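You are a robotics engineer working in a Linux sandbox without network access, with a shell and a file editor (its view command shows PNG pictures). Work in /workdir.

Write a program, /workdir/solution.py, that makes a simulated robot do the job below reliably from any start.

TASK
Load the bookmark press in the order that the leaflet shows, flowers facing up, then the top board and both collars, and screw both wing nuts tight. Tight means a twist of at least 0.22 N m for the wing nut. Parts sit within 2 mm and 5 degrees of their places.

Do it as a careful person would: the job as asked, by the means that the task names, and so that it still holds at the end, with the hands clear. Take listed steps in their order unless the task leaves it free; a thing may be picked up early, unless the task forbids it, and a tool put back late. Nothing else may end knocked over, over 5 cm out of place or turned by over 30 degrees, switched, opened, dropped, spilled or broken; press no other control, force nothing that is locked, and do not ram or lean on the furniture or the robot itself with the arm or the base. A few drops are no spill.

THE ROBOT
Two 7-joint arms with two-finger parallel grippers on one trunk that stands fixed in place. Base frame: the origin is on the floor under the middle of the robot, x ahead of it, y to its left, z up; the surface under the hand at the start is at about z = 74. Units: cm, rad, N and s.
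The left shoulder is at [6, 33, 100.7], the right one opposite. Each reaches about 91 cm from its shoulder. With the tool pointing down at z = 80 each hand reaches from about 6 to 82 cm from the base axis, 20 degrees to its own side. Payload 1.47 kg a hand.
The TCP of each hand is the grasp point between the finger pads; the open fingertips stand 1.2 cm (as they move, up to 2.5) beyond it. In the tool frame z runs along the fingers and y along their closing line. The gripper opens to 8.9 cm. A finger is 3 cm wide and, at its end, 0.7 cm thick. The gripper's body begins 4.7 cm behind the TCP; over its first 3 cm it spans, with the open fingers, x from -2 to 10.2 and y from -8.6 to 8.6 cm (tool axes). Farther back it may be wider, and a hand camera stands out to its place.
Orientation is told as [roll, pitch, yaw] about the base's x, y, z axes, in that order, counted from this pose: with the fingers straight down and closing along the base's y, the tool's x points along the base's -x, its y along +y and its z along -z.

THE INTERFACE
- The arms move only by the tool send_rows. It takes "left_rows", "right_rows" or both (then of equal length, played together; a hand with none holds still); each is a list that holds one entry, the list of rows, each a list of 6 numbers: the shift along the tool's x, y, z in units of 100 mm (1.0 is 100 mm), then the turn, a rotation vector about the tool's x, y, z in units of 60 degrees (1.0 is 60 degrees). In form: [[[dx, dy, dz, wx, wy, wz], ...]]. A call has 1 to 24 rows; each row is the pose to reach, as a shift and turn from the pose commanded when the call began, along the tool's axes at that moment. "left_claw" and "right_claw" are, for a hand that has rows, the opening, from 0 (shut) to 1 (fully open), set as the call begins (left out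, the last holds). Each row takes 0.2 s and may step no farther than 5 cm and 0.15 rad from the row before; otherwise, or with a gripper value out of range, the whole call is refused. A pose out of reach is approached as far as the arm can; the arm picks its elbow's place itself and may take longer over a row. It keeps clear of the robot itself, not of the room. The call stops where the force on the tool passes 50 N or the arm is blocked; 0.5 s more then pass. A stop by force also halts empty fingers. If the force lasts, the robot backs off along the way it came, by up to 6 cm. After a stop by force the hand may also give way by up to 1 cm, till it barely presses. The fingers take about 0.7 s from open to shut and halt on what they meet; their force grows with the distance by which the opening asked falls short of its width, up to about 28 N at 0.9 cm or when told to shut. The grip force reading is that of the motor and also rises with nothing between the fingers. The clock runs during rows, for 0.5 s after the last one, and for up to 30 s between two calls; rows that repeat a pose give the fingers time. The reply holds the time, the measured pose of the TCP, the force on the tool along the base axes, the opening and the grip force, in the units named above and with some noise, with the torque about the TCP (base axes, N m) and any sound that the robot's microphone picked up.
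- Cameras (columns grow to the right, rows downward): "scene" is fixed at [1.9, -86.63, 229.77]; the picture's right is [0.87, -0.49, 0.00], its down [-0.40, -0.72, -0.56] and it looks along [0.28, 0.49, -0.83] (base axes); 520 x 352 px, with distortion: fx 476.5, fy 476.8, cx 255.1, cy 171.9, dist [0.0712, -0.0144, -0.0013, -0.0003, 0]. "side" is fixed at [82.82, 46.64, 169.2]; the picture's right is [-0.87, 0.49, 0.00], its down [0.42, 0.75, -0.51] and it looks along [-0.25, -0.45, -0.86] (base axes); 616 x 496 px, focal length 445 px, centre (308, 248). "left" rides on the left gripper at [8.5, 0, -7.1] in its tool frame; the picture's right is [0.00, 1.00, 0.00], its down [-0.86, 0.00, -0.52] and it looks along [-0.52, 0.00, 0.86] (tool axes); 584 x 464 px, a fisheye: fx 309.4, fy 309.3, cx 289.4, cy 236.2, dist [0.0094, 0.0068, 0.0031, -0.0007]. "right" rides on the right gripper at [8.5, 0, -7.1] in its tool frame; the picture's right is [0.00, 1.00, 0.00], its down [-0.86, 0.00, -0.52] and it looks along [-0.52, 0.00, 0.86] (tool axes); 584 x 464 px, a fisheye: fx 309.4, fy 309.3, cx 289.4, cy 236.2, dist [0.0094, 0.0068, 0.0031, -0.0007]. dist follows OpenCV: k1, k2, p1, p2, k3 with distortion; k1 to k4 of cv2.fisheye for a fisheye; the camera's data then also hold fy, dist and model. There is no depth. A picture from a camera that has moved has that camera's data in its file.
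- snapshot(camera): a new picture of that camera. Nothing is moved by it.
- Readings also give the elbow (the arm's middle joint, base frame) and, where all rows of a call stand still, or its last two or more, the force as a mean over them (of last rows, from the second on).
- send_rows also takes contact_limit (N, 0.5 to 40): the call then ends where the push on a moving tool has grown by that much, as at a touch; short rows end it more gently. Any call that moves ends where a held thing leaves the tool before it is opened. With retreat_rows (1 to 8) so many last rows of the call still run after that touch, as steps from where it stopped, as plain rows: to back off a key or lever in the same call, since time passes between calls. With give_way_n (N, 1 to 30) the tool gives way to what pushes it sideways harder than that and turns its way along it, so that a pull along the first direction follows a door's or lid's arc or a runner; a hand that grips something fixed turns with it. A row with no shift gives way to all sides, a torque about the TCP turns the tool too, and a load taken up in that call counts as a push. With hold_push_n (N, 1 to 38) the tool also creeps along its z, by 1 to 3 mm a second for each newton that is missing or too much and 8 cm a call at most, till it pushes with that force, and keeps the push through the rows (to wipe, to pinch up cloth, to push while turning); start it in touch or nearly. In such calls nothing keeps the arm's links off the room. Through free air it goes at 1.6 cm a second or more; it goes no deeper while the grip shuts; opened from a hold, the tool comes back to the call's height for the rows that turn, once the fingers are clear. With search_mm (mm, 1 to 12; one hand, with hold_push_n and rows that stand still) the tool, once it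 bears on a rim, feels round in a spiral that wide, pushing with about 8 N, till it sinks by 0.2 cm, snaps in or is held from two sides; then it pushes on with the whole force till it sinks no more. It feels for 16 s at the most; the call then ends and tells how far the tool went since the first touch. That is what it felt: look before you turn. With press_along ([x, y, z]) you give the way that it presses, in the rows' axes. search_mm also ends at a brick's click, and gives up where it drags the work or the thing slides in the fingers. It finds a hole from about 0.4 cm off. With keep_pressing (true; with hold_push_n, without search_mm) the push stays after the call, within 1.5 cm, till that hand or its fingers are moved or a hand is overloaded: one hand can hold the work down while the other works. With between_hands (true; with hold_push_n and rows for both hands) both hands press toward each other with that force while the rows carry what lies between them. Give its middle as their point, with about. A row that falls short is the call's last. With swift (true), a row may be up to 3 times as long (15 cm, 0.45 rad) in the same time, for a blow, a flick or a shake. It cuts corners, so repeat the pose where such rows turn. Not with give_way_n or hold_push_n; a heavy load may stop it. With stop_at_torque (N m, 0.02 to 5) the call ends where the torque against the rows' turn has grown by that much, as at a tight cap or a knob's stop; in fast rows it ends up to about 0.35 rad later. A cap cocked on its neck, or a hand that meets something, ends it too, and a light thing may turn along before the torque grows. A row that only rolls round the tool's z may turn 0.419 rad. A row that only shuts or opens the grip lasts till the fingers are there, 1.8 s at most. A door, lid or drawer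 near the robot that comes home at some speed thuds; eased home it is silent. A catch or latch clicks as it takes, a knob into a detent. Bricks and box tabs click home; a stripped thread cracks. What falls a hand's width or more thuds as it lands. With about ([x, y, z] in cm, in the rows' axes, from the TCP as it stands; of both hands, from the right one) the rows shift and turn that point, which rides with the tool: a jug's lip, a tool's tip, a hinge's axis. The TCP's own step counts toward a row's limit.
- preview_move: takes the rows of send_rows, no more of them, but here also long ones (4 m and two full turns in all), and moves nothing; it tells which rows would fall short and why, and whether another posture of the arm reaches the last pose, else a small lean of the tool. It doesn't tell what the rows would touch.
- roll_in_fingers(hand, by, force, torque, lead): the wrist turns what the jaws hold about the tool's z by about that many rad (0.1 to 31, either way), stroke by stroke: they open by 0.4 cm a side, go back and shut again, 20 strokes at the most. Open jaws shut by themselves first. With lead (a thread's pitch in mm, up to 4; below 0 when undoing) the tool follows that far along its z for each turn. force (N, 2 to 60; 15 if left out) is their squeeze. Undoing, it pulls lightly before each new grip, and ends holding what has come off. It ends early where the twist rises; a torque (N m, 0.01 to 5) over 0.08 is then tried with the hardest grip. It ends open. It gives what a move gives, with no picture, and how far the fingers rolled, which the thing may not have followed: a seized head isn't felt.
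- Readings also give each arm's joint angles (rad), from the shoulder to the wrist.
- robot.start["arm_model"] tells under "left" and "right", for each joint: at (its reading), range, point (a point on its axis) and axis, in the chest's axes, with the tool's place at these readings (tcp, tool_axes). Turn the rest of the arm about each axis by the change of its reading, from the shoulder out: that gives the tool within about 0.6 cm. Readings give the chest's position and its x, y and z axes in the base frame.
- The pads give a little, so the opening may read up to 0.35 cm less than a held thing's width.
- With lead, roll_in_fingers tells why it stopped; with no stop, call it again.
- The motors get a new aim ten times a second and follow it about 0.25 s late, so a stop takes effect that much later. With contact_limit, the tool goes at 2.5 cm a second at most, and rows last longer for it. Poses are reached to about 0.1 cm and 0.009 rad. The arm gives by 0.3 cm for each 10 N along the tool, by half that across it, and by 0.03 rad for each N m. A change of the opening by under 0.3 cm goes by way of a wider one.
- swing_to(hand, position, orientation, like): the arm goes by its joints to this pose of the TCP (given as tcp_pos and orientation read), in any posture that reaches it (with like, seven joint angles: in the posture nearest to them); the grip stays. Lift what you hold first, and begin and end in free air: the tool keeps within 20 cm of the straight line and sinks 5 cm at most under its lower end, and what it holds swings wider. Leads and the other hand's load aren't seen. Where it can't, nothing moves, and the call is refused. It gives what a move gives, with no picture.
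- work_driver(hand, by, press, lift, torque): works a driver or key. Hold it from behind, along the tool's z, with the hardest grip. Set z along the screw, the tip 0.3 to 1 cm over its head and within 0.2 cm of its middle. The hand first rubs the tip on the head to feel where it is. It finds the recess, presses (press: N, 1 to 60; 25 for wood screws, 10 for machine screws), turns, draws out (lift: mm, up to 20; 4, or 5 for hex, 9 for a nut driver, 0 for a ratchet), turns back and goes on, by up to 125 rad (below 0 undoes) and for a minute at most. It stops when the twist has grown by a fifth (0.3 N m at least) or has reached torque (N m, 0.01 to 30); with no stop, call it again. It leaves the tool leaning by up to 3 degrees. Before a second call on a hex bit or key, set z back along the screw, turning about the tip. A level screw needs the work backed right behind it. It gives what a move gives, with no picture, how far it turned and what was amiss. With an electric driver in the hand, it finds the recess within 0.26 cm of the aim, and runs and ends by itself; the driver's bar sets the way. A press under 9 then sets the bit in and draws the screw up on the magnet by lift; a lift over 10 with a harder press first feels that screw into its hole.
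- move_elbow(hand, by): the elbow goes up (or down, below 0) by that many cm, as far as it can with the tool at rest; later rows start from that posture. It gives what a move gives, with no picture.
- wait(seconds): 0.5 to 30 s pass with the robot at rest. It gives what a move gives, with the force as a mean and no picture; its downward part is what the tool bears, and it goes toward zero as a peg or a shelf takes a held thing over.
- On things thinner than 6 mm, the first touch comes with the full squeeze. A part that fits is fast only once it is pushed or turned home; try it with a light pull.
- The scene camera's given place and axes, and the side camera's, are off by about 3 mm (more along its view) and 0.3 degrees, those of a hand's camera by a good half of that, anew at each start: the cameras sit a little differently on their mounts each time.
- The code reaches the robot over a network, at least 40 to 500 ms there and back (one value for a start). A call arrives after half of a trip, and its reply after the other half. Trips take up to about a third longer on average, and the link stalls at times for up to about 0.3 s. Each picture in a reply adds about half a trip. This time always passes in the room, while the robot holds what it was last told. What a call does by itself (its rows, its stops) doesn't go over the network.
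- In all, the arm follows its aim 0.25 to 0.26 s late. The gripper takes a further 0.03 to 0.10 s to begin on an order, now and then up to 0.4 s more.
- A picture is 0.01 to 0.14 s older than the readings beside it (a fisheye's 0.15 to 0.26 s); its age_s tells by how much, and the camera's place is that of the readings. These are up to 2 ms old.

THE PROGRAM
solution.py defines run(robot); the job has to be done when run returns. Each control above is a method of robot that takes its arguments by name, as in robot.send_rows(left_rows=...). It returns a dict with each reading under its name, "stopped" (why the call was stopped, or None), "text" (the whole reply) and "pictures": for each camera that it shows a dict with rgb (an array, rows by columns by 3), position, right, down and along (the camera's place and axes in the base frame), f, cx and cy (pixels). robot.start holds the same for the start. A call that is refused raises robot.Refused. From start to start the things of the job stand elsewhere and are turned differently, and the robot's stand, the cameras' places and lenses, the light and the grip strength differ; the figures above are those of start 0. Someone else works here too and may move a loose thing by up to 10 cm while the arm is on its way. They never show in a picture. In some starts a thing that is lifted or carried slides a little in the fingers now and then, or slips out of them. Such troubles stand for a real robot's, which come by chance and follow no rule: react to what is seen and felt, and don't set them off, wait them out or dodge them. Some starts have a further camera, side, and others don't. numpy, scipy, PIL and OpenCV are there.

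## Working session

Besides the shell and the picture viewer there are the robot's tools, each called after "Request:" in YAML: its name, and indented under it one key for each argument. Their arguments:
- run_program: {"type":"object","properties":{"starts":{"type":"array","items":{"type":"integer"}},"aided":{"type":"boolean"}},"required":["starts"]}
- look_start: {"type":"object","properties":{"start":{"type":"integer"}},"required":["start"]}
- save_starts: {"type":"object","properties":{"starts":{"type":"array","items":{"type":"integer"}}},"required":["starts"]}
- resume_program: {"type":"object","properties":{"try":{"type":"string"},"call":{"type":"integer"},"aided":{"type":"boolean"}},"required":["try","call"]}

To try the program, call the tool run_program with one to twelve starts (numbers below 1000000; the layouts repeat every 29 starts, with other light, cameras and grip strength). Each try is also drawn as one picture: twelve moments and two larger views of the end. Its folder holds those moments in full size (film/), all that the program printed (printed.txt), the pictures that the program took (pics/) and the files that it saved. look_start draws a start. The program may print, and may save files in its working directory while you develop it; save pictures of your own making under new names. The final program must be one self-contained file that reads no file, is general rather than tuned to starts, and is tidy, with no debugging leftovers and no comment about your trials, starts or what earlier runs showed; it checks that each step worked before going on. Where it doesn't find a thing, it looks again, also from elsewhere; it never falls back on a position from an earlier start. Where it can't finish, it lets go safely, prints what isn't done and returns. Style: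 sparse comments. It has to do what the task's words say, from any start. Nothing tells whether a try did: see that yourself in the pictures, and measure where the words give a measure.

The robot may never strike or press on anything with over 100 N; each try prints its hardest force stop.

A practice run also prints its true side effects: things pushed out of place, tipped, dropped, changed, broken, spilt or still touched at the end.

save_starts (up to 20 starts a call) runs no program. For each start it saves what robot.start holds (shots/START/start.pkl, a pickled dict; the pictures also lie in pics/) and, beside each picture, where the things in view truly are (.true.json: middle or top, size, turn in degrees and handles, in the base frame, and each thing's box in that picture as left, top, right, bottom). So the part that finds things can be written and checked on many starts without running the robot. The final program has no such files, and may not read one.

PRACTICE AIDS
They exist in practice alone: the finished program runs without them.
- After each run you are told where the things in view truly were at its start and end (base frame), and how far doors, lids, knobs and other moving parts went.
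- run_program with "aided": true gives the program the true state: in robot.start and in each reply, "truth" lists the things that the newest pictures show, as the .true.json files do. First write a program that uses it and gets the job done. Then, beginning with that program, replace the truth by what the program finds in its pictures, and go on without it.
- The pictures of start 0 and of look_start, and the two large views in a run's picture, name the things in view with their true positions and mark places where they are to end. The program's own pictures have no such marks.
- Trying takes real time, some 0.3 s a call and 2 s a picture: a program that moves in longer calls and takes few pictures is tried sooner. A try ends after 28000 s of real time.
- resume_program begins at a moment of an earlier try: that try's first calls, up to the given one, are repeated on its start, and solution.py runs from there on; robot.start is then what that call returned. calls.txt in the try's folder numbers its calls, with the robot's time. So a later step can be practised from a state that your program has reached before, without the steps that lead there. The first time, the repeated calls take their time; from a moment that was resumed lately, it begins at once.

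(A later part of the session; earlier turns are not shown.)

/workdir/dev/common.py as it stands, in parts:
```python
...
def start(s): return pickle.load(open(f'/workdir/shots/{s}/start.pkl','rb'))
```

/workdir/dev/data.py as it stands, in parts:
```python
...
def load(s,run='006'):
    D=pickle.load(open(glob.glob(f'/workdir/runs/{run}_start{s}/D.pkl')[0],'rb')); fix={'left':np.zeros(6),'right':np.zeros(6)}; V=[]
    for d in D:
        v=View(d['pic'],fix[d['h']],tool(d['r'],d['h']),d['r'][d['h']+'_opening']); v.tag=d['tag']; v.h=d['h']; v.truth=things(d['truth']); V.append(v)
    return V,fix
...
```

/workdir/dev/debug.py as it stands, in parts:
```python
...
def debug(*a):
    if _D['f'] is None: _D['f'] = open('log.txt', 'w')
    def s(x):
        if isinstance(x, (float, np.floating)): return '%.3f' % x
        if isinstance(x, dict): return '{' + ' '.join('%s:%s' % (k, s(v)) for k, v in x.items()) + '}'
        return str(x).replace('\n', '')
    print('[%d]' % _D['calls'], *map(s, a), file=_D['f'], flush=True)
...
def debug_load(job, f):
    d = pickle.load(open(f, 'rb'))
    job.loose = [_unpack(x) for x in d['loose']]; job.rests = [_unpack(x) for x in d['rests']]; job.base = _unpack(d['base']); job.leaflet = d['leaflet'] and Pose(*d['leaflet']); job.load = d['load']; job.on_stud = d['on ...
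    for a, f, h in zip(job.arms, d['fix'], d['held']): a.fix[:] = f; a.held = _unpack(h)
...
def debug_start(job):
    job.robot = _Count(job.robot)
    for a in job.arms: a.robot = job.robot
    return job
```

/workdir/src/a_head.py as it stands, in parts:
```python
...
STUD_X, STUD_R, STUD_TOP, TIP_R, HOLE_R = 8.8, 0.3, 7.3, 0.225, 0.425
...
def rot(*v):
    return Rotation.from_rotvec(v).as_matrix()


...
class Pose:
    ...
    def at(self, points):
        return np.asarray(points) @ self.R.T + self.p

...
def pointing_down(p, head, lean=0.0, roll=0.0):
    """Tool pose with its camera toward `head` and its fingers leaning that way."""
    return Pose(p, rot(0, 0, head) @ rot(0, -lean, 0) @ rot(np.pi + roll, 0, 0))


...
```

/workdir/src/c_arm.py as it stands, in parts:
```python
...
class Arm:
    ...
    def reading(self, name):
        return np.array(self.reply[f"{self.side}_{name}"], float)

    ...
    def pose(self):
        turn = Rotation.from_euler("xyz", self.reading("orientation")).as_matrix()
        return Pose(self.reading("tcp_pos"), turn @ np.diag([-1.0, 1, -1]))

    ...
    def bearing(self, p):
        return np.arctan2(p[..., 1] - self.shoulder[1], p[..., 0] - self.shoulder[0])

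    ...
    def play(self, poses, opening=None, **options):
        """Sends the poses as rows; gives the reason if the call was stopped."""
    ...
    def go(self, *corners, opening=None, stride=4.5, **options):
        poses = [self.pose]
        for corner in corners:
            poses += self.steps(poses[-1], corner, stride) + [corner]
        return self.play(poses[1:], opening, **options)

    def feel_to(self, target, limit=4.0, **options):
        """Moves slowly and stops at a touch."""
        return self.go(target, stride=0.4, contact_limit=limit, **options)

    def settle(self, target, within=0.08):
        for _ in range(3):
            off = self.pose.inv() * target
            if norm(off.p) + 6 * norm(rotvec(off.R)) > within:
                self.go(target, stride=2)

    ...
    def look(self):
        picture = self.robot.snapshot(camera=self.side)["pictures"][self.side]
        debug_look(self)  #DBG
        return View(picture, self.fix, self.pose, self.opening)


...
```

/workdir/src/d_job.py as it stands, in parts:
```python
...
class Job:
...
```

```bash
cd /workdir; cat src/d_job.py; cat dev/debug.py dev/build.py
```

```text
# ---------------------------------------------------------------- the job


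class Lost(Exception):
    """The part is not where it should be: to be found and taken again."""


class Job:
    def __init__(self, robot):
        self.robot = robot
        self.arms = [Arm(robot, side) for side in ("left", "right")]
        self.active = None
        self.loose, self.rests, self.leaflet, self.base = [], [], None, None
        self.load = 0.0
        self.on_stud = {-1: [], 1: []}

    # ---- the table and what is on it

    def cloud(self, without=None, press=True):
        """Points on everything that a hand could run into."""
        parts = [t.body() for t in self.loose if t is not without] + [np.zeros((0, 3))]
        for rest in self.rests:
            parts.append(rest.pose.at(grid([-6.6, -5.8, 5.8, 6.6], np.linspace(-16.5, 16.5, 56), [RAIL_TOP])))
            parts.append(rest.pose.at(grid(np.linspace(-6, 6, 21), [-16.4, -15.8, -15.2, 15.2, 15.8, 16.4], [0.4])))
        if self.leaflet:
            face = grid(np.linspace(0, 1, 30), np.linspace(-21, 21, 43))
            parts.append(self.leaflet.at(np.c_[13.4 * face[:, 0], face[:, 1], 26.5 * face[:, 0]]))
            parts.append(self.leaflet.at(grid(np.linspace(0, 19.3, 30), [-21, 21], [0.4])))
        if self.base and press and without is not self.base:
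            parts.append(self.base.body() + [0, 0, self.load])
            for end, fitted in self.on_stud.items():
                radius, top = ((0.3, STUD_TOP), (1.0, STUD_TOP), (1.9, STUD_TOP + 2.1))[len(fitted)]
                parts += [self.base.pose.at(arc(end * STUD_X, z, radius, 12)[0]) for z in np.arange(top, 2, -0.7)]
        return np.concatenate(parts)

    def on_press(self, thing):
        if thing.small:
            return self.base.covers(thing.pose.p, 0.8)
        return norm(self.base.pose.local(thing.pose.p)[:2]) < 1.0

    def merge(self, sightings):
        """One part for each place at which some were seen, of the kind that most sightings give."""
        things = []
        for best in distinct(sightings):
            group = [s for s in sightings if same_place(s, best)]
            kind = max({s.kind for s in group}, key=lambda k: sum(s.score for s in group if s.kind == k))
            thing = max((s for s in group if s.kind == kind), key=lambda s: s.score)
            things.append(Thing(kind, thing.pose, sum(s.score for s in group if s.kind == kind)))
        return things

    def notice(self, view, small):
        """Updates the loose plates, or the small parts, from a picture."""
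        found = spot_small(view) if small else spot_plates(view)
        for thing in found:
            if self.on_press(thing) or not self.open_ground(thing):
                continue
            known = [t for t in self.loose if same_place(t, thing)]
            if known and known[0].kind != thing.kind and known[0].score > thing.score:
                continue
            self.loose = [t for t in self.loose if t not in known] + [thing]

    def open_ground(self, thing):
        if not thing.small:
            return True
        if self.leaflet and (abs(self.leaflet.local(thing.pose.p)[:2] - [20, 0]) < [20, 21.5]).all():
            return False
        return not any(t.covers(thing.pose.p, 0.5) for t in self.loose if not t.small)

    def lookouts(self, arm):
        return [pointing_down([x, y * arm.sign, 104], 0, lean)
                for x, y, lean in ((47, 36, 0.1), (66, 36, 0.45), (64, 9, 0.45), (47, 9, 0.1))]

    def survey(self):
        """Finds everything, and calibrates both hand cameras on the plates."""
        views, close, plates, bases = [], [], [], []
        for arm in self.arms:
            arm.swing_home()
        for arm in self.arms:
            for pose in self.lookouts(arm):
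                self.travel(arm, pose, FULL_OPENING)
                views.append(arm.look())
                plates += spot_plates(views[-1])
                bases += spot_base(views[-1])
            middle = min([t.pose.p for t in plates] or [pose.p], key=lambda p: norm(p[:2] - [52, 28 * arm.sign]))
            for twist, z in ((-2.1, 92), (0, 88), (2.1, 92)):
                self.travel(arm, pointing_down([*middle[:2], z], arm.bearing(middle) + twist))
                close.append(arm.look())
                plates += spot_plates(close[-1])
        plates = self.merge(plates)
        bases = [b for b in self.merge(bases) if not any(same_place(b, t) for t in plates)]
        self.base = max(bases, key=lambda t: t.score, default=None)
        plates = [lay_flat(views + close, refine(views + close, t, LOOSE)) for t in plates]
        calibrate(views + close, [t for t in plates + [self.base] if t and t.pose.tilt < 1e-4])
        self.loose = plates
        self.rests, self.leaflet = spot_rests(views, plates), spot_leaflet(views)
        if not self.base:
            self.find_base()
        small = [t for view in views for t in spot_small(view) if self.open_ground(t) and not self.on_press(t)]
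        self.loose += self.merge(small)
        debug_world(self)  #DBG

    def sweep(self, about=None):
        """Pictures of the table: first from round about a place, then of all of it."""
        if about is not None:
            arm = min(self.arms, key=lambda a: norm(about - a.shoulder))
            for turn, height in ((0, 22), (1.2, 26), (-1.2, 26)):
                for lean in np.arange(0, 0.9, 0.15):
                    head = arm.bearing(about) + (0 if lean else turn)
                    pose = pointing_down(np.r_[about[:2], TABLE + height] - 28 * lean * heading(head + turn / 3), head, lean)
                    if arm.reaches(pose.p, pose.R) and clearance(pose, hand_boxes(FULL_OPENING), self.cloud()) > 2:
                        self.travel(arm, pose, FULL_OPENING)
                        yield arm.look()
                        break
        for shift in ([0, 0, 0], [-6, 7, -7]):
            for arm in sorted(self.arms, key=lambda a: a is not self.active):
                for pose in self.lookouts(arm):
                    self.travel(arm, pose.moved(vec(*shift) * [1, arm.sign, 1]), FULL_OPENING)
                    yield arm.look()

    def find_base(self):
        for view in self.sweep(self.base and self.base.pose.p):
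            found = [b for b in spot_base(view, self.load) if not any(same_place(b, t) for t in self.loose)]
            if found:
                self.adopt_base(found[0].pose)
                return
        raise Trouble("the press base is nowhere to be seen")

    def adopt_base(self, pose):
        if self.base and pose.R[:, 0] @ self.base.pose.R[:, 0] < 0:
            pose = pose * level(0, 0, 0, np.pi)
        self.base = Thing("base", level(*pose.p[:2], TABLE, pose.yaw))

    def search(self, kind, about=None):
        count = sum(t.kind == kind for t in self.loose)
        for view in self.sweep(about):
            self.notice(view, kind in ("collar", "nut"))
            if sum(t.kind == kind for t in self.loose) > count:
                return
        if not count:
            raise Trouble(f"no {kind} is to be seen")

    # ---- getting about

    def travel(self, arm, target, opening=None):
        """Goes up, across and down, no higher than it takes to pass over everything."""
        if self.active not in (None, arm):
            self.travel(self.active, self.active.home)
        self.active = arm
        start, cloud = arm.pose, self.cloud()
        boxes = hand_boxes(max(arm.opening, opening or 0), arm.held)
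        best = (-1, None)
        for back, z in itertools.product((0, 10), min(start.p[2], target.p[2]) + np.arange(0, 20, 1.5)):
            ends = [pose.raised_to(max(z, pose.p[2])) for pose in (start, target)]
            if back:
                ends[1:1] = [end.moved(-back * heading(arm.bearing(end.p))) for end in ends]
            way = [pose for a, b in zip(ends, ends[1:]) for pose in [a] + arm.steps(a, b, 1.5)]
            gap = min(clearance(pose, boxes, cloud) for pose in way)
            gap = min(gap, min(pose.at(finger_corners(arm.opening))[:, 2].min() for pose in way) - TABLE)
            best = max(best, (gap, ends), key=lambda b: b[0])
            if gap > 1.1:
                break
        corners = [start]
        for corner in best[1] + [target]:
            if norm(corner.p - corners[-1].p) + norm(rotvec(corner.R.T @ corners[-1].R)) > 0.01:
                corners.append(corner)
        stopped = arm.go(*corners[1:] or [target], opening=opening)
        if stopped and arm.held:
            self.check_hold(arm)
        if stopped:
            arm.go(arm.pose.moved(4 * UP), target.moved(4 * UP), target)

    # ---- choosing a grip

    def can_be_at(self, arm, tool, rise, boxes, cloud, gap=0.25):
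        way = [tool, tool.moved(rise * UP)]
        return all(arm.reaches(pose.p, pose.R) and clearance(pose, boxes, cloud) > gap for pose in way)

    def takes(self, thing, plain, hands=None):
        """The (arm, grip) pairs that get hold of the part where it lies, the best first."""
        ways, places, turns = grips(thing.kind)
        p, R = thing.pose.at(places), thing.pose.R @ turns
        options = []
        for arm in hands or self.arms:
            usable = arm.reaches(p, R) & arm.reaches(p + 5 * UP, R)
            effort = 0.12 * abs(arm.twist(p, R)) + 0.015 * norm(p - arm.shoulder) + 0.3 * (arm is not self.active)
            options += [(ways[i].cost + effort[i], arm, ways[i]) for i in np.flatnonzero(usable) if ways[i].plain or not plain]
        cloud = self.cloud(thing)
        for _, arm, grip in sorted(options, key=lambda option: option[0]):
            tool = thing.pose * grip.pose
            if thing.pose.at(grip.feet)[:, 2].min() > TABLE and all(
                    self.can_be_at(arm, tool, 5, hand_boxes(opening), cloud, 0.2) for opening in (grip.opening, grip.width)):
                yield arm, grip

    def seats(self, kind, base=None):
        """The poses that the part may end in."""
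        base = base or self.base.pose
        top = SIZE["base"][2] + self.load
        if kind not in ("collar", "nut"):
            return [base * level(0, 0, top, yaw) for yaw in (0, np.pi)]
        return [base * level(end * STUD_X, 0, top + (kind == "nut"), yaw) for end, fitted in self.on_stud.items()
                if len(fitted) == (kind == "nut") for yaw in np.arange(12) * np.pi / 6]

    def seat_for(self, arm, kind, held, base=None):
        """The seat that this arm gets to best with the part as it is held, or None."""
        cloud, boxes = self.cloud(press=False), hand_boxes(FULL_OPENING)
        tools = [(seat, seat * held.inv()) for seat in self.seats(kind, base)]
        for seat, tool in sorted(tools, key=lambda t: abs(arm.twist(t[1].p, t[1].R)) + 0.05 * norm(t[1].p - arm.shoulder)):
            turns = [Pose(tool.p, rot(0, 0, a) @ tool.R) for a in ((-1.6, -0.8, 0, 0.8, 1.6) if kind == "nut" else (0,))]
            if all(self.can_be_at(arm, pose, TABLE + STUD_TOP + 2 - seat.p[2], boxes, cloud, 0.8) for pose in turns):
                return seat
        return None

    def straight_way(self, thing):
        """An arm and grip with which the part goes from where it lies onto the press."""
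        return next(((arm, grip) for arm, grip in self.takes(thing, True)
                     if self.seat_for(arm, thing.kind, grip.pose.inv())), None)

    def set_down_place(self, arm, about):
        """A free place to put the held part, from which it can go onto the press."""
        held, cloud = arm.held, self.cloud()
        spots = [(p, yaw) for p in grid(np.arange(38, 74, 3), np.arange(-45, 46, 3), [TABLE])
                 for yaw in np.arange(12) * np.pi / 6]
        if not held.small:
            spots += [(rest.pose.at([0, y, RAIL_TOP]), rest.pose.yaw + turn) for rest in self.rests for y in SLOTS
                      for turn in (0, np.pi)]
        yaw_now = (arm.pose * held.pose).yaw
        spots.sort(key=lambda s: norm(s[0] - about) + 4 * abs(wrap(s[1] - yaw_now)) - 12 * (s[0][2] > TABLE))
        for p, yaw in spots:
            if min(norm((p - a.shoulder)[:2]) for a in self.arms) > 69:
                continue
            thing = Thing(held.kind, level(*p, yaw))
            tool = thing.pose * held.pose.inv()
            if not arm.reaches(tool.p, tool.R) or thing.body(9)[:, 0].min() < 35:
                continue
            room = 0.15 if p[2] > TABLE else 1.5
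            if (clearance(Pose([0, 0, 0.3 * (p[2] > TABLE)]).moved(p), [(level(0, 0, 0, yaw), *part_box(thing)[1:])], cloud) > room
                    and self.can_be_at(arm, tool.moved(0.3 * UP), 4, hand_boxes(arm.opening + 1.5), cloud)
                    and self.straight_way(thing)):
                return thing.pose
        return None

    # ---- taking and putting down

    def recognise(self, view, thing):
        """The part as this picture shows it, if it is about where it was thought to be."""
        if thing.small:
            found = [t for t in spot_small(view) if t.kind == thing.kind and norm(t.pose.p - thing.pose.p) < 2]
            return refine([view], found[0]) if found else None
        if thing.kind == "base":
            seen = refine([view], thing, load=self.load)
        else:
            seen = lay_flat([view], refine([view], thing, LOOSE, (12, 9, 7, 5, 4, 3, 2, 2)))
        seen.score = quality(view, seen, hidden=1)
        return seen if seen.score > 0.75 and min(support(view, seen).values()) > 0.25 else None

    def in_hand(self, arm, view):
        """Measures how the held part sits in the fingers; gives how well the picture bears that out."""
        kind = arm.held.kind
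        slack = vec(0.3, 0.06, 0.12, 0.01, 0.08, 0.05) if arm.held.small else vec(1.5, 0.1, 0.3, 0.02, 0.15, 0.02)
        reach = 0.35 if arm.held.small else 1.0
        tries = sorted(grid([0, -reach, reach, -2 * reach, 2 * reach], [0, -0.35, 0.35], [0, -0.12, 0.12, -0.3, 0.3]),
                       key=lambda t: norm(t / [reach, 0.35, 0.12]))
        best, pivot = (0.0, None), Pose([0, 0, arm.held.pose.p[2]])
        for x, z, pitch in tries:
            guess = view.tool * pivot * Pose([x, 0, z], rot(0, pitch, 0)) * pivot.inv() * arm.held.pose
            fit = refine([view], Thing(kind, guess), slack, (9, 7, 5, 4, 3, 2, 2))
            shares = list(support(view, fit).values()) or [0]
            best = max(best, (0.7 * np.mean(shares) + 0.3 * min(shares), fit), key=lambda b: b[0])
            if best[0] > 0.75:
                break
        if best[0] > 0.5:
            arm.held.pose = view.tool.inv() * best[1].pose
        debug_held(arm, view, best)  #DBG
        return best[0]

    def check_hold(self, arm):
        arm.reply = self.robot.wait(seconds=0.5)
        if arm.opening < 0.25 or (not arm.held.small and arm.opening < 4):
            self.last_seen, arm.held = (arm.pose * arm.held.pose).p, None
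            raise Lost

    def take(self, arm, grip, thing):
        """Looks at the part from above, grips it and lifts it. False if it has to be planned anew."""
        self.travel(arm, (thing.pose * grip.pose).moved(5 * UP), FULL_OPENING)
        view = arm.look()
        seen = self.recognise(view, thing)
        debug_seen(view, thing, seen)  #DBG
        if not seen:
            self.loose = [t for t in self.loose if t is not thing]
            self.last_seen = thing.pose.p
            raise Lost
        yaw = thing.pose.yaw if thing.kind == "collar" else thing.pose.yaw + wrap(seen.pose.yaw - thing.pose.yaw, np.pi)
        before, thing.pose = thing.pose, seen.pose * level(0, 0, 0, yaw - seen.pose.yaw)
        change = before.inv() * thing.pose
        if norm(change.p) > 0.5 or norm(rotvec(change.R)) > (0.2 if thing.small else 0.05):
            return False
        tool = thing.pose * grip.pose
        above = tool.moved((thing.size[2] + 1.2) * UP)
        arm.go(above, opening=grip.opening, stride=1.5)
        arm.settle(above, 0.12)
        if arm.feel_to(tool) and arm.pose.p[2] > tool.p[2] + 0.25:
            arm.go(tool.moved(5 * UP))
            return False
        arm.set_jaws(0)
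        if not 0.8 * grip.width - 0.3 < arm.opening < grip.width + (3 if grip.skew else 0.4):
            arm.set_jaws(grip.opening)
            arm.go(tool.moved(5 * UP))
            return False
        aligned = level(0, 0, 0, -grip.skew if abs(grip.skew) < 1 else 0) * Pose([0, 0, 0])
        bite = Pose(thing.pose.local(arm.pose.at([0, 0, fingertip(grip.width)])) * [1, 1, 0])
        arm.held = Thing(thing.kind, arm.pose.inv() * thing.pose * bite * aligned.inv() * bite.inv())
        self.loose = [t for t in self.loose if t is not thing]
        arm.go(arm.pose.moved(2.5 * UP), stride=1.0)
        self.check_hold(arm)
        self.in_hand(arm, arm.look())
        return True

    def set_down(self, arm, place):
        tool = place * arm.held.pose.inv()
        self.travel(arm, tool.moved(2 * UP))
        self.check_hold(arm)
        self.in_hand(arm, arm.look())
        tool = place * arm.held.pose.inv()
        arm.settle(tool.moved(2 * UP), 0.25)
        arm.feel_to(tool.moved(-0.1 * UP), 3)
        thing, arm.held = Thing(arm.held.kind, place, 1.0), None
        arm.set_jaws(arm.opening + 1.5)
        arm.go(arm.pose.moved(4 * UP), stride=2)
        return thing

    def restage(self, arm):
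        place = self.set_down_place(arm, (arm.pose * arm.held.pose).p)
        debug("restage", place and place.p)  #DBG
        if not place:
            raise Trouble(f"there is no room to put the {arm.held.kind} down for a new grip")
        self.loose.append(self.set_down(arm, place))

    def fetch(self, kind):
        """Ends with such a part in a hand that can fit it, after putting it down nearer if need be."""
        for _ in range(10):
            parts = sorted((t for t in self.loose if t.kind == kind), key=lambda t: -min(t.score, 1.5))
            if not parts:
                self.search(kind)
                continue
            plans = [(way, t) for t in parts[:2] for way in [self.straight_way(t)] if way]
            straight = bool(plans)
            plans = plans or [(way, t) for t in parts[:2] for way in itertools.islice(self.takes(t, False), 1)]
            if not plans:
                raise Trouble(f"the {kind} lies where no grip gets it")
            (arm, grip), thing = min(plans, key=lambda plan: plan[0][1].cost + 0.3 * (plan[0][0] is not self.active)
                                     - 0.01 * norm(plan[1].pose.p - plan[0][0].shoulder) * 0)
            debug("fetch", kind, thing.pose.p, arm.side, straight, vars(grip)["cost"], grip.skew, grip.pose.p)  #DBG
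            if self.take(arm, grip, thing):
                if straight:
                    return arm
                self.restage(arm)
        raise Trouble(f"the {kind} could not be gripped")

    # ---- fitting parts

    def stud_in_view(self, view, end):
        """Where the bright tip of that stud is, seen from above; None if it isn't near where it should be."""
        expected = self.base.pose.at([end * STUD_X, 0, STUD_TOP])
        shifts = grid(np.linspace(-0.45, 0.45, 31), np.linspace(-0.45, 0.45, 31), [0])
        disc, rim = (view.read(view.rgb, view.pixel(expected + shifts[:, None] + ring)).min(-1) for ring in
                     (np.r_[arc(0, 0, 0.16, 10)[0], arc(0, 0, 0.06, 3)[0]], arc(0, 0, 0.275, 16)[0]))
        score = np.log((np.percentile(disc, 20, axis=1) + 20) / (np.percentile(rim, 75, axis=1) + 20))
        tip = refine([view], Thing("tip", Pose(expected + shifts[score.argmax()])), FLAT, (2, 2, 2))
        debug("tip", tip.pose.p - expected, score.max(), quality(view, tip))  #DBG
        return tip.pose.p if score.max() > 0.12 and quality(view, tip) > 0.6 else None

    def line_up(self, arm, seat, gap):
        """Brings the held part to just over the tips of the studs, until its holes are over them."""
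        rel = self.base.pose.inv() * seat
        holes = [[0, 0, 0]] if arm.held.small else [[-STUD_X, 0, 0], [STUD_X, 0, 0]]
        for attempt in range(6):
            view = arm.look()
            if self.in_hand(arm, view) < 0.5:
                self.check_hold(arm)
                return False
            end = np.sign(self.base.pose.local(view.camera.p)[0])
            if not arm.held.small and norm(self.base.pose.local(view.camera.p)[:2] - [end * STUD_X, 0]) < 1.2:
                tip = self.stud_in_view(view, end)
                if tip is not None:
                    self.base.pose = self.base.pose.moved(tip - self.base.pose.at([end * STUD_X, 0, STUD_TOP]))
            goal = (self.base.pose * rel).raised_to(TABLE + STUD_TOP + gap)
            off = (arm.pose * arm.held.pose).at(holes) - goal.at(holes)
            debug("off", off)  #DBG
            if norm(off[:, :2]).max() < 0.04 + 0.006 * attempt and abs(off[:, 2]).max() < 0.2:
                break
            arm.go(goal * arm.held.pose.inv(), stride=1)
        return True

    def stack(self, arm):
        """Slips the held plate over the studs and lets it go on the stack."""
        kind = arm.held.kind
        for _ in range(4):
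            seat = self.seat_for(arm, kind, arm.held.pose)
            if not seat:
                break
            self.travel(arm, seat.raised_to(TABLE + STUD_TOP + 1.3) * arm.held.pose.inv())
            self.check_hold(arm)
            if not self.line_up(arm, seat, 0.35):
                break
            before, top = arm.held.pose, arm.pose
            blocked = arm.feel_to(top.moved(-1.8 * UP), 2.5)
            self.in_hand(arm, arm.look())
            change = before.inv() * arm.held.pose
            if blocked or norm(rotvec(change.R)) > 0.04 or abs(change.p[2]) > 0.5:
                arm.go(top.moved(1.5 * UP), stride=1)
                continue
            lowest = min(arm.pose.at(finger_corners(arm.opening))[:, 2].min() - 0.1, (arm.pose * arm.held.pose).p[2])
            arm.feel_to(arm.pose.moved((seat.p[2] - lowest) * UP), 4)
            arm.held = None
            arm.set_jaws(6.8)
            return self.confirm_plate(arm, kind, seat)
        self.restage(arm)
        return False

    def confirm_plate(self, arm, kind, seat):
        arm.go(arm.pose.raised_to(TABLE + STUD_TOP + 4.5), opening=FULL_OPENING)
        view = arm.look()
        plate = refine([view], Thing(kind, seat), vec(0.3, 0.3, 0.5, 0.02, 0.05, 0.02))
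        base = refine([view], self.base, load=self.load + SIZE[kind][2])
        debug("confirm", kind, seat.local(plate.pose.p), plate.pose.tilt, quality(view, plate, hidden=2), self.base.pose.local(base.pose.p), base.pose.yaw - self.base.pose.yaw, support(view, base, self.load + SIZE[kind][2]))  #DBG
        self.adopt_base(base.pose)
        self.load += SIZE[kind][2]
        return True

    def over_stud(self, arm, seat):
        """Finds the stud with the camera right above it, then lines the held part up with it."""
        end = np.sign(self.base.pose.local(seat.p)[0])
        rel = self.base.pose.inv() * seat
        tool = seat.raised_to(TABLE + STUD_TOP + 1.3) * arm.held.pose.inv()
        self.travel(arm, tool.moved(-7.5 * tool.R[:, 0]))
        self.check_hold(arm)
        view = arm.look()
        self.in_hand(arm, view)
        tip = self.stud_in_view(view, end)
        if tip is not None:
            self.base.pose = self.base.pose.moved(tip - self.base.pose.at([end * STUD_X, 0, STUD_TOP]))
        seat = self.base.pose * rel
        arm.go(*(seat.raised_to(TABLE + STUD_TOP + gap) * arm.held.pose.inv() for gap in (1.3, 0.3)), stride=2)
        self.line_up(arm, seat, 0.3)
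        return end

    def fit_collar(self, arm):
        seat = self.seat_for(arm, "collar", arm.held.pose)
        end = self.over_stud(arm, seat)
        arm.feel_to(arm.pose.moved((seat.p[2] - 0.1 - (arm.pose * arm.held.pose).p[2]) * UP), 4)
        debug("collar z", (arm.pose * arm.held.pose).p[2] - seat.p[2])  #DBG
        arm.held = None
        arm.set_jaws(4)
        arm.go(arm.pose.moved(6 * UP))
        self.on_stud[end].append("collar")
        return True

    def install(self, kind):
        for _ in range(6):
            try:
                arm = self.fetch(kind)
                if {"collar": self.fit_collar, "nut": self.fit_nut}.get(kind, self.stack)(arm):
                    debug_save(self, kind)  #DBG
                    return
            except Lost:
                debug("lost", kind, self.last_seen)  #DBG
                self.search(kind, self.last_seen)
        raise Trouble(f"the {kind} would not go on")

    def fit_nut(self, arm):
        seat = self.seat_for(arm, "nut", arm.held.pose)
        end = self.over_stud(arm, seat)
        debug_save(self, "prenut")  #DBG
        raise Trouble("stop")


def run(robot):
    job = debug_start(Job(robot))
    try:
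        job.survey()
        for kind in ORDER + ("collar", "collar", "nut", "nut"):
            job.install(kind)
    except Trouble as trouble:
        print("Not done:", trouble)


import pickle, os, traceback
np.set_printoptions(precision=3, suppress=True, linewidth=200)
_D = dict(calls=0, looks=[], f=None, job=None)
def debug(*a):
    if _D['f'] is None: _D['f'] = open('log.txt', 'w')
    def s(x):
        if isinstance(x, (float, np.floating)): return '%.3f' % x
        if isinstance(x, dict): return '{' + ' '.join('%s:%s' % (k, s(v)) for k, v in x.items()) + '}'
        return str(x).replace('\n', '')
    print('[%d]' % _D['calls'], *map(s, a), file=_D['f'], flush=True)
def debug_move(arm, poses, o):
    r = arm.reply
    debug(' mv', arm.side[0], len(poses), arm.pose.p.round(2), 'err', (arm.pose.p - poses[-1].p).round(2), 'op %.2f' % arm.opening, 'F', arm.reading('ft_force'), 'Tz %.2f' % arm.reading('wrist_torque')[2], {k: v for k, v in o.items()} or '', r['stopped'] or '', [l for l in r['text'].split('\n') if 'sound' in l or 'heard' in l] or '')
def debug_look(arm):
    _D['looks'].append((_D['calls'], arm.side, arm.pose.p, arm.pose.R, arm.opening, arm.fix.copy()))
    pickle.dump(_D['looks'], open('looks.pkl', 'wb'))
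def debug_draw(v, t, name, load=0):
    P, e, _, _ = match_edges(v, t, 3, load); k = 2
    im = cv2.resize(v.rgb[..., ::-1].astype(np.uint8), None, fx=k, fy=k, interpolation=cv2.INTER_CUBIC)
    for u, x in zip(v.pixel(P), e): cv2.circle(im, tuple(int(a) for a in ((u + .5) * k - .5) * 8), 8, (0, 255, 0) if abs(x) < 1.1 else (0, 0, 255), -1, cv2.LINE_AA, 3)
    cv2.imwrite('d%03d_%s.jpg' % (_D['calls'], name), im)
def debug_held(arm, view, best):
    h = arm.held.pose
    debug('held', arm.held.kind, 'q', best[0], h.p, 'rv', rotvec(h.R @ rot(np.pi, 0, 0) @ rot(0, 0, np.pi * (h.R[0, 0] < 0))), best[1] and support(view, best[1]))
    if best[1] and best[0] < .75: debug_draw(view, best[1], 'held')
def debug_seen(view, thing, seen):
    debug('seen', thing.kind, *((seen.pose.p, seen.pose.p - thing.pose.p, 'dyaw', wrap(seen.pose.yaw - thing.pose.yaw, np.pi), 'tilt', seen.pose.tilt, support(view, seen)) if seen else ('NOT',)))
    if not seen: debug_draw(view, thing, 'unseen')
def debug_world(job):
    for t in job.loose + job.rests + [job.base]: debug(' thing', t.kind, t.pose.p, 'yaw %.0f tilt %.1f' % (np.degrees(t.pose.yaw), np.degrees(t.pose.tilt)), t.score)
    debug('leaflet', job.leaflet and job.leaflet.p, 'fix', [a.fix for a in job.arms])
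def _pack(t): return t and (t.kind, t.pose.p, t.pose.R, t.score)
def _unpack(x): return x and Thing(x[0], Pose(x[1], x[2]), x[3])
def debug_save(job, name):
    debug('SAVE', name)
    pickle.dump(dict(loose=[_pack(t) for t in job.loose], rests=[_pack(t) for t in job.rests], base=_pack(job.base), leaflet=job.leaflet and (job.leaflet.p, job.leaflet.R), load=job.load, on=job.on_stud,
                     fix=[a.fix for a in job.arms], held=[_pack(a.held) for a in job.arms], active=job.arms.index(job.active), done=getattr(job, 'done', None)), open('s%03d.pkl' % _D['calls'], 'wb'))
def debug_load(job, f):
    d = pickle.load(open(f, 'rb'))
    job.loose = [_unpack(x) for x in d['loose']]; job.rests = [_unpack(x) for x in d['rests']]; job.base = _unpack(d['base']); job.leaflet = d['leaflet'] and Pose(*d['leaflet']); job.load = d['load']; job.on_stud = d['on']; job.active = job.arms[d['active']]; job.done = d['done']
    for a, f, h in zip(job.arms, d['fix'], d['held']): a.fix[:] = f; a.held = _unpack(h)
class _Count:
    def __init__(s, r): s._r = r
    def __getattr__(s, k):
        a = getattr(s._r, k)
        if k in ('start', 'Refused'): return a
        def f(*p, **kw):
            r = a(*p, **kw); _D['calls'] += 1; return r
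        return f
def debug_start(job):
    job.robot = _Count(job.robot)
    for a in job.arms: a.robot = job.robot
    return job
import sys,glob,re
src=''.join(open(f).read() for f in sorted(glob.glob('/workdir/src/*.py')))
if 'final' in sys.argv:
    src=''.join(l for l in src.splitlines(True) if '#DBG' not in l).replace('debug_start(Job(robot))','Job(robot)')
    assert 'debug' not in src
else:
    src+=open('/workdir/dev/debug.py').read()
    for f in sys.argv[1:]: src+='\n'+open(f).read()
open('/workdir/solution.py','w').write(src); compile(src,'s','exec'); print(src.count('\n'),'lines')
```

```bash
cd /workdir; ls runs/008_start0 | head -50; ls runs/008_start0/pics | wc -l; tail -n 75 runs/008_start0/log.txt | cut -c1-260; tail -5 runs/008_start0/calls.txt | cut -c1-300
```

```text
calls.txt
film
film.png
log.txt
looks.pkl
pics
printed.txt
s064.pkl
s092.pkl
s116.pkl
s145.pkl
s166.pkl
s188.pkl
s229.pkl
s254.pkl
s275.pkl
s312.pkl
s330.pkl
solution.py
230
[270] held collar q 1.000 [-0.092  0.061  2.617] rv [-0.001  0.014 -0.529] {0:1.000 1:1.000}
[270] off [[ 0.03  -0.041  0.034]]
[271]  mv l 2 [37.52 -2.34 84.23] err [-0.03 -0.03  0.01] op 1.97 F [ 0.5 -0.5 -0.8] Tz 0.00   
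[272] held collar q 1.000 [-0.08   0.056  2.603] rv [-0.     0.017 -0.529] {0:1.000 1:1.000}
[272] off [[-0.028 -0.014  0.029]]
[273]  mv l 7 [37.51 -2.33 82.  ] err [-0.01  0.01 -0.  ] op 1.97 F [0.8 0.2 0.4] Tz -0.01 {contact_limit:4}  
[273] collar z -0.101
[274]  mv l 4 [37.51 -2.33 82.  ] err [0. 0. 0.] op 4.04 F [0.5 0.3 0. ] Tz -0.01 {left_claw:0.451}  
[275]  mv l 3 [37.38 -2.4  87.98] err [-0.13 -0.07 -0.02] op 4.04 F [-0.2  0.5  0.6] Tz -0.01   
[275] SAVE collar
[275] fetch collar [88.2   27.175 74.   ] left False 3.200 0.000 [-0.738  0.198  2.983]
[276]  mv l 16 [87.46 27.47 81.91] err [-0.    0.1  -0.07] op 8.85 F [ 0.  -0.2  0.5] Tz 0.03 {left_claw:1.000}  
[277] seen collar [88.334 27.116 74.002] [ 0.134 -0.058  0.002] dyaw 0.000 tilt 0.000 {0:1.000 1:1.000}
[278]  mv l 3 [87.55 27.3  79.15] err [-0.05 -0.01 -0.03] op 4.06 F [ 0.2 -0.3  0.2] Tz 0.00 {left_claw:0.451}  
[279]  mv l 7 [87.72 27.19 76.98] err [ 0.12 -0.12 -0.  ] op 4.06 F [-0.4 -0.1  0.5] Tz 0.02 {contact_limit:4.000}  
[280]  mv l 4 [87.72 27.2  77.  ] err [0.   0.01 0.02] op 2.01 F [ 0.1  0.3 -0.5] Tz -0.01 {left_claw:0.000}  
[281]  mv l 4 [87.68 27.27 79.57] err [-0.04  0.07  0.07] op 2.01 F [ 0.3 -0.2 -0.8] Tz 0.01   
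[283] held collar q 1.000 [-1.706  0.057  2.55 ] rv [ 0.115 -0.8   -0.244] {0:1.000 1:1.000}
[283] restage [71. 27. 74.]
[284]  mv l 5 [70.35 27.13 79.01] err [-0.04 -0.12  0.01] op 2.01 F [0.4 0.9 0.2] Tz -0.01   
[286] held collar q 1.000 [-1.713  0.059  2.553] rv [ 0.116 -0.795 -0.244] {0:1.000 1:1.000}
[287]  mv l 7 [70.47 27.33 77.  ] err [0.07 0.07 0.09] op 2.01 F [0.9 0.3 1.3] Tz -0.02 {contact_limit:3}  
[288]  mv l 4 [70.48 27.39 76.95] err [ 0.01  0.06 -0.05] op 3.47 F [-0.1 -0.6 -0.1] Tz -0.01 {left_claw:0.396}  
[289]  mv l 3 [70.41 27.34 80.81] err [-0.07 -0.05 -0.14] op 3.47 F [0.6 0.3 0.4] Tz 0.02   
[289] fetch collar [71. 27. 74.] left True 0 0.000 [0.    0.    2.672]
[290]  mv l 9 [71.12 26.94 81.74] err [ 0.12 -0.06  0.07] op 8.89 F [ 0.4  0.7 -1. ] Tz 0.01 {left_claw:1.000}  
[291] seen collar [71.024 27.063 73.996] [ 0.024  0.063 -0.004] dyaw 0.000 tilt 0.000 {0:1.000 1:1.000}
[292]  mv l 3 [70.93 27.14 78.89] err [-0.09  0.08  0.02] op 4.00 F [ 0.6 -0.5  0.4] Tz 0.01 {left_claw:0.451}  
[293]  mv l 2 [71.09 27.04 78.89] err [ 0.07 -0.02  0.02] op 4.00 F [-1.1  0.  -0.1] Tz -0.03   
[294]  mv l 7 [71.01 27.1  76.47] err [-0.01  0.04 -0.2 ] op 4.00 F [-0.1 -0.3  0.5] Tz -0.01 {contact_limit:4.000}  
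[295]  mv l 4 [71.03 27.1  76.52] err [0.02 0.   0.05] op 1.87 F [-0.2 -0.1  1.6] Tz -0.03 {left_claw:0.000}  
[296]  mv l 4 [71.01 27.06 79.04] err [-0.02 -0.04  0.02] op 1.83 F [ 0.1 -0.5 -0.1] Tz -0.02   
[298] held collar q 1.000 [0.03  0.031 2.528] rv [ 0.     0.019 -0.005] {0:1.000 1:1.000}
[299]  mv l 8 [48.4   8.05 85.17] err [-0.1  -0.31 -0.1 ] op 1.83 F [ 0.4 -0.6 -0.5] Tz 0.00   
[301] held collar q 1.000 [0.025 0.029 2.511] rv [ 0.001  0.015 -0.005] {0:1.000 1:1.000}
[301] tip [-0.002  0.062 -0.001] 0.641 1.000
[302]  mv l 7 [54.14  3.7  84.14] err [0.03 0.25 0.03] op 1.83 F [ 0.1  0.2 -0.2] Tz 0.01   
[303] held collar q 1.000 [0.102 0.069 2.499] rv [ 0.002  0.024 -0.005] {0:1.000 1:1.000}
[303] off [[0.055 0.163 0.04 ]]
[304]  mv l 2 [54.18  3.52 84.09] err [ 0.08 -0.   -0.01] op 1.83 F [0.3 0.3 0.3] Tz -0.02   
[305] held collar q 1.000 [0.111 0.06  2.486] rv [ 0.001  0.025 -0.005] {0:1.000 1:1.000}
[305] off [[ 0.09  -0.007  0.002]]
[306]  mv l 2 [54.02  3.52 84.1 ] err [-0.07  0.    0.01] op 1.83 F [-0.2 -0.5 -0.1] Tz 0.00   
[307] held collar q 1.000 [0.129 0.075 2.477] rv [ 0.002  0.023 -0.005] {0:1.000 1:1.000}
[307] off [[-0.056 -0.011  0.02 ]]
[308]  mv l 2 [54.07  3.57 84.11] err [-0.01  0.02  0.03] op 1.83 F [-0.4 -0.5  0. ] Tz -0.01   
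[309] held collar q 1.000 [0.126 0.066 2.473] rv [ 0.003  0.024 -0.005] {0:1.000 1:1.000}
[309] off [[-0.012  0.029  0.035]]
[310]  mv l 7 [54.02  3.56 83.81] err [-0.05 -0.01  1.94] op 1.83 F [ 0.5 -0.4  0.7] Tz -0.01 {contact_limit:4} stopped in row 3 (left hand): the force on the tool changed by as much as was asked; the commanded pose now lies on the row's line, as far along as 
[310] collar z 1.836
[311]  mv l 4 [54.04  3.54 83.83] err [ 0.02 -0.02  0.02] op 3.95 F [-0.4 -0.5  0.2] Tz 0.00 {left_claw:0.451}  
[312]  mv l 3 [54.18  3.43 89.73] err [ 0.14 -0.11 -0.1 ] op 3.95 F [0.3 0.5 0.4] Tz 0.02   
[312] SAVE collar
[312] fetch nut [71.367  8.466 74.   ] left True 0 0 [-0.    -0.     2.727]
[313]  mv l 6 [71.11  8.41 81.91] err [-0.26 -0.06  0.18] op 8.90 F [ 0.1  1.2 -0.2] Tz -0.01 {left_claw:1.000}  
[314] seen nut [71.405  8.696 74.002] [0.038 0.23  0.002] dyaw -0.075 tilt 0.000 {0:0.800 1:1.000 2:0.857 3:1.000}
[315]  mv l 3 [71.56  8.79 79.95] err [ 0.16  0.09 -0.08] op 3.34 F [0.2 0.6 0.6] Tz 0.00 {left_claw:0.384}  
[316]  mv l 2 [71.36  8.65 80.06] err [-0.04 -0.05  0.03] op 3.34 F [0.4 0.6 0. ] Tz 0.01   
[317]  mv l 10 [71.43  8.74 76.78] err [0.03 0.04 0.05] op 3.34 F [-0.6  0.  -0.7] Tz 0.03 {contact_limit:4.000}  
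[318]  mv l 4 [71.43  8.74 76.78] err [0. 0. 0.] op 1.46 F [ 0.8 -0.3  0.2] Tz 0.01 {left_claw:0.000}  
[319]  mv l 4 [71.38  8.76 79.32] err [-0.05  0.02  0.04] op 1.46 F [0.  1.  0.7] Tz -0.01   
[321] held nut q 0.772 [0.469 0.051 2.419] rv [ 0.001  0.002 -0.001] {1:0.667 2:0.857 3:0.929}
[322]  mv l 15 [31.64  3.11 85.03] err [ 0.17  0.02 -0.  ] op 1.46 F [0.6 0.  0. ] Tz -0.02   
[324] held nut q 0.844 [0.512 0.047 2.497] rv [ 0.004 -0.017 -0.004] {1:0.833 2:0.857 3:0.857}
[324] tip [-0.001 -0.053 -0.001] 0.639 0.950
[325]  mv l 7 [36.83 -1.82 84.06] err [-0.2   0.04 -0.03] op 1.46 F [ 0.1 -0.2  0. ] Tz -0.03   
[326] held nut q 0.804 [0.006 0.051 2.761] rv [ 0.008 -0.103  0.005] {0:1.000 1:0.667 2:0.857 3:0.929}
[326] off [[-0.579  0.369 -0.3  ]]
[327]  mv l 2 [37.27 -2.01 84.34] err [ 0.03  0.01 -0.  ] op 1.46 F [0.4 0.4 0.3] Tz -0.01   
[328] held nut q 0.752 [-0.308  0.071  3.104] rv [ 0.012 -0.147  0.009] {0:1.000 1:0.583 2:0.786 3:0.929}
[328] off [[-0.192  0.178 -0.379]]
[329]  mv l 2 [37.37 -2.11 84.67] err [ 0.   -0.02 -0.04] op 1.46 F [-0.7  0.5  1.5] Tz -0.01   
[330] held nut q 0.792 [-0.343  0.028  3.125] rv [ 0.014 -0.156  0.007] {0:1.000 1:0.667 2:0.786 3:0.929}
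[330] off [[ 0.009  0.027 -0.071]]
[330] SAVE prenut
326 503.9 s snapshot
327 506.4 s send_rows
328 506.6 s snapshot
329 508.2 s send_rows
330 508.5 s snapshot
```

```bash
cd /workdir; cat dev/data.py dev/common.py; cat /tmp/t6.py; python - <<'E'
import json
d=json.load(open('shots/0/pics/000_scene.true.json')) if __import__('os').path.exists('shots/0/pics/000_scene.true.json') else None
import glob
print(glob.glob('shots/0/pics/*'))
print(json.dumps(d)[:3000])
E
```

```text
import sys,pickle,numpy as np,cv2,glob,importlib.util,types
sys.path.insert(0,'/workdir/dev')
S=types.ModuleType('S'); exec(compile(''.join(open(f).read() for f in sorted(glob.glob('/workdir/src/*.py'))),'src','exec'),S.__dict__)
globals().update({k:v for k,v in S.__dict__.items() if not k.startswith('__')})
np.set_printoptions(precision=2,suppress=True,linewidth=170)
NAMES={'press base':'base','felt pad':'felt','pink blotter':'pink','white blotter':'white','blue blotter':'blue','corrugated card':'card','top board':'board','brass collar':'collar','wing nut':'nut'}
def tool(r,h): return Pose(r[h+'_tcp_pos'],Rotation.from_euler('xyz',r[h+'_orientation']).as_matrix()@np.diag([-1.,1,-1]))
def things(tr):
    out=[]
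    for t in tr:
        if t['name'] in NAMES:
            k=NAMES[t['name']]; z=t['foot_top_z'][0]
            if k=='board': z=t['centre'][2]-.6
            th=Thing(k,level(*t['centre'][:2],z,np.radians(t['yaw']))); th.t=t; out.append(th)
    return out
def load(s,run='006'):
    D=pickle.load(open(glob.glob(f'/workdir/runs/{run}_start{s}/D.pkl')[0],'rb')); fix={'left':np.zeros(6),'right':np.zeros(6)}; V=[]
    for d in D:
        v=View(d['pic'],fix[d['h']],tool(d['r'],d['h']),d['r'][d['h']+'_opening']); v.tag=d['tag']; v.h=d['h']; v.truth=things(d['truth']); V.append(v)
    return V,fix
def draw(v,ths,k=2,load=0):
    im=cv2.resize(v.rgb[...,::-1].astype(np.uint8),None,fx=k,fy=k,interpolation=cv2.INTER_CUBIC)
    cs,_=cv2.findContours(cv2.resize(v.free,None,fx=k,fy=k,interpolation=cv2.INTER_NEAREST),cv2.RETR_LIST,cv2.CHAIN_APPROX_SIMPLE); cv2.drawContours(im,cs,-1,(255,128,0),1)
    for t in ths:
        P,e,_,_=match_edges(v,t,3,load if t.kind=='base' else 0)
        for u,x in zip(v.pixel(P),e): cv2.circle(im,tuple(int(a) for a in ((u+.5)*k-.5)*8),8,(0,255,0) if abs(x)<1.1 else (0,0,255),-1,cv2.LINE_AA,3)
    return im
def loadcal(s):
    V,fix=load(s); f,T=pickle.load(open(f'/tmp/cal{s}.pkl','rb'))
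    for h in fix: fix[h][:]=f[h]
    return V,[Thing(k,Pose(p,R)) for k,p,R in T]
import json,glob,pickle,numpy as np,cv2
def truth(s):
    T={}
    for f in sorted(glob.glob(f'/workdir/shots/{s}/pics/*.true.json')):
        for t in json.load(open(f))['things']:
            T[(t['name'],tuple(t['centre']))]=t
    return list(T.values())
def start(s): return pickle.load(open(f'/workdir/shots/{s}/start.pkl','rb'))
import sys; sys.path.insert(0,'/workdir/dev')
from data import *
import time
for s in map(int,sys.argv[1:]):
    V,fix=load(s); t0=time.time(); SV=[v for v in V if v.tag=='survey']; TR=V[len(SV)//2].truth if 0 else SV[-1].truth
    seen={}; P=[]
    for iv,v in enumerate(SV):
        pl=spot_plates(v); P+=pl
        for t in pl+spot_base(v)+spot_small(v):
            m=[i for i,x in enumerate(v.truth) if x.kind==t.kind and same_place(x,t)]
            if m: seen.setdefault((t.kind,m[0]),[]).append('%.2f'%t.score+('' if t.kind!='board' else '/t%.0f'%np.degrees(t.pose.tilt))+('!%.1f'%norm((t.pose.p-v.truth[m[0]].pose.p)) if norm((t.pose.p-v.truth[m[0]].pose.p))>.8 else '')+('!y' if t.kind!='collar' and abs(wrap(t.pose.yaw-v.truth[m[0]].pose.yaw,np.pi))>.2 else ''))
            else: print('   false',iv,t.kind,t.pose.p,'%.2f'%t.score,[x.kind for x in v.truth if x.covers(t.pose.p,1.5)])
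    print(s,'%.0fs'%(time.time()-t0),len(seen),'; '.join(k[0]+' '+(' '.join(x) if len(x)<3 or k[0]=='board' or '!' in ''.join(x) else '%dx'%len(x)) for k,x in seen.items()))
    L=spot_leaflet(SV); D=pickle.load(open(f'runs/006_start{s}/D.pkl','rb'))[-1]['truth']
    print('   tilt',[t['tilt'] for t in D if t['name']=='top board'],'leaf',L.p[:2]-[t['centre'][:2] for t in D if t['name']=='leaflet'][0]+[9.65,0],'%.2f'%L.yaw,'rests',[(min(norm(r.pose.p[:2]-t['centre'][:2]) for t in D if t['name']=='layer rest').round(1).item(),round(float(r.score),1)) for r in spot_rests(SV,distinct(P))])
['shots/0/pics/000_scene.png', 'shots/0/pics/000_left.json', 'shots/0/pics/000_left.png', 'shots/0/pics/000_side.true.json', 'shots/0/pics/000_scene.json', 'shots/0/pics/000_scene.true.json', 'shots/0/pics/000_right.true.json', 'shots/0/pics/000_right.png', 'shots/0/pics/000_left.true.json', 'shots/0/pics/000_side.json', 'shots/0/pics/000_right.json', 'shots/0/pics/000_side.png']
{"time_s": 0.0, "things": [{"name": "press base", "centre": [45.9, 0.6, 77.6], "size": [23.0, 5.8, 7.3], "yaw": -161.0, "tilt": 0, "foot_top_z": [74.0, 81.3], "box": [244, 176, 253, 182]}, {"name": "felt pad", "centre": [66.6, 26.7, 75.4], "size": [20.6, 5.2, 0.5], "yaw": -99.0, "tilt": 0, "foot_top_z": [75.2, 75.7], "box": [244, 104, 264, 126]}, {"name": "pink blotter", "centre": [51.1, -30.3, 75.3], "size": [20.6, 5.2, 0.3], "yaw": -81.0, "tilt": 0, "foot_top_z": [75.2, 75.5], "box": [275, 224, 324, 275]}, {"name": "corrugated card", "centre": [50.4, 29.4, 75.4], "size": [20.6, 5.2, 0.4], "yaw": -99.0, "tilt": 0, "foot_top_z": [75.2, 75.6], "box": [207, 114, 234, 155]}, {"name": "white blotter", "centre": [58.5, 28.1, 75.3], "size": [20.6, 5.2, 0.3], "yaw": -99.0, "tilt": 0, "foot_top_z": [75.2, 75.5], "box": [226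, 109, 248, 143]}, {"name": "corrugated card", "centre": [59.2, -29.0, 75.4], "size": [20.6, 5.2, 0.4], "yaw": -81.0, "tilt": 0, "foot_top_z": [75.2, 75.6], "box": [292, 212, 342, 261]}, {"name": "blue blotter", "centre": [43.0, -31.6, 75.3], "size": [20.6, 5.2, 0.3], "yaw": -81.0, "tilt": 0, "foot_top_z": [75.2, 75.5], "box": [257, 237, 307, 290]}, {"name": "felt pad", "centre": [67.3, -27.6, 75.4], "size": [20.6, 5.2, 0.5], "yaw": -81.0, "tilt": 0, "foot_top_z": [75.2, 75.7], "box": [308, 200, 358, 248]}, {"name": "top board", "centre": [74.7, 25.4, 75.8], "size": [20.6, 5.2, 1.2], "yaw": -99.0, "tilt": 0, "foot_top_z": [75.2, 76.4], "box": [262, 99, 291, 139]}, {"name": "brass collar", "centre": [88.3, 27.1, 74.5], "size": [2.0, 2.0, 1.0], "yaw": -155.0, "tilt": 0, "foot_top_z": [74.0, 75.0]}, {"name": "brass collar", "centre": [60.9, -2.5, 74.5], "size": [2.0, 2.0, 1.0], "yaw": 4.0, "tilt": 0, "foot_top_z": [74.0, 75.0], "box": [280, 178, 285, 184]}, {"name": "wing nut", "centre": [77.2, 3.5, 75.0], "size": [3.8, 1.5, 2.1], "yaw": 58.0, "tilt": 0, "foot_top_z": [74.0, 76.1]}, {"name": "wing nut", "centre": [71.4, 8.8, 75.0], "size": [3.8, 1.5, 2.1], "yaw": -34.0, "tilt": 0, "foot_top_z": [74.0, 76.1], "box": [285, 147, 294, 153]}, {"name": "layer rest", "centre": [62.5, 27.4, 74.6], "size": [13.2, 33.0, 1.2], "yaw": -99.0, "tilt": 0, "foot_top_z": [74.0, 75.2], "box": [207, 106, 291, 151]}, {"name": "layer rest", "centre": [55.1, -29.6, 74.6], "size": [13.2, 33.0, 1.2], "yaw": -81.0, "tilt": 0, "foot_top_z": [74.0, 75.2], "box": [260, 206, 354, 285]}]}
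```

```bash
cd /workdir; python - <<'E'
import pickle,numpy as np
d=pickle.load(open('runs/008_start0/s330.pkl','rb'))
print(d['base'],d['held'],d['on'],d['load'])
import sys; sys.path.insert(0,'dev')
from common import *
s=start(0); print([ (j['at'],j['range']) for j in s['arm_model']['left']['joints']] if 'joints' in s['arm_model']['left'] else s['arm_model']['left'])
E
cat > dev/x_nut1.py <<'E'
def run(robot):
    job = debug_start(Job(robot))
    try:
        debug_load(job, '/workdir/runs/008_start0/s330.pkl')
    except Exception as e:
        print('load failed', e); return
    arm = job.arms[0]
    R = arm.held.pose.R
    arm.held.pose = Pose([0, 0.04, 2.76], np.diag([np.sign(R[0, 0]), -np.sign(R[0, 0]), -1.0]))
    tip = job.base.pose.at([STUD_X, 0, STUD_TOP])
    print(tip)
    def tool(z, tw):
        R = pointing_down(tip, arm.bearing(tip) + tw).R
        return Pose(np.r_[tip[:2], z] - R @ arm.held.pose.p, R)
    arm.go(tool(tip[2] + 0.5, 1.57)); arm.settle(tool(tip[2] + 0.5, 1.57))
    arm.look()
    arm.feel_to(tool(tip[2] - 0.6, 1.57), 3)
    debug('touch', (arm.pose * arm.held.pose).p - tip, arm.reading('joint angles'))
    arm.look()
    def roll(a, n=8, wait=0):
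        p = arm.pose
        return [p] * wait + [Pose(p.p, rot(0, 0, a * (i + 1) / n) @ p.R) for i in range(n)]
    for k in range(4):
        arm.play(roll(-np.pi, 8, 3), 0, hold_push_n=4, stop_at_torque=0.15)
        debug('turned', (arm.pose * arm.held.pose).p - tip, arm.reading('joint angles')[6], arm.reply['text'][-400:] if k == 0 else '')
        arm.look()
        arm.play(roll(np.pi, 8, 3), 5.0)
        arm.look()
E
python dev/build.py dev/x_nut1.py
```

```text
('base', array([45.74473677,  0.55946962, 73.99796805]), array([[ 0.94704808, -0.32109177,  0.        ],
       [ 0.32109177,  0.94704808,  0.        ],
       [ 0.        ,  0.        ,  1.        ]]), 0.0) [('nut', array([-0.34281891,  0.02777659,  3.12542766]), array([[-0.98783381, -0.00808869,  0.15530271],
       [-0.00595282,  0.99988127,  0.01421311],
       [-0.15539924,  0.0131157 , -0.98776468]]), 0.0), None] {-1: ['collar'], 1: ['collar']} 3.9000000000000004
{'at': [1.37392, -0.44628, -1.0657, 2.15112, -0.4105, 1.24477, -2.64993], 'range': [[-3.05433, 3.05433], [-2.02458, 2.05949], [-3.05433, 3.05433], [-0.05236, 3.15905], [-3.05433, 3.05433], [-1.65806, 3.10669], [-3.05433, 3.05433]], 'point': [[6.0, 33.0, 0.0], [6.0, 33.0, 0.0], [3.53, 45.4, 26.43], [8.48, 44.05, 27.53], [40.55, 30.4, 23.31], [40.55, 30.4, 23.31], [47.26, 26.81, 13.61]], 'axis': [[0.0, 0.0, -1.0], [0.9807, 0.1956, 0.0], [0.0844, -0.4233, -0.902], [0.3202, 0.8688, -0.3777], [-0.8354, 0.4469, 0.3199], [0.4719, 0.8817, 0.0005], [-0.0005, -0.0002, 1.0]], 'slides': [False, False, False, False, False, False, False], 'tcp': [47.27, 26.82, -1.37], 'tool_axes': [[-1.0, -0.0002, -0.0005], [-0.0002, 1.0, 0.0002], [0.0005, 0.0002, -1.0]]}
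1261 lines
```

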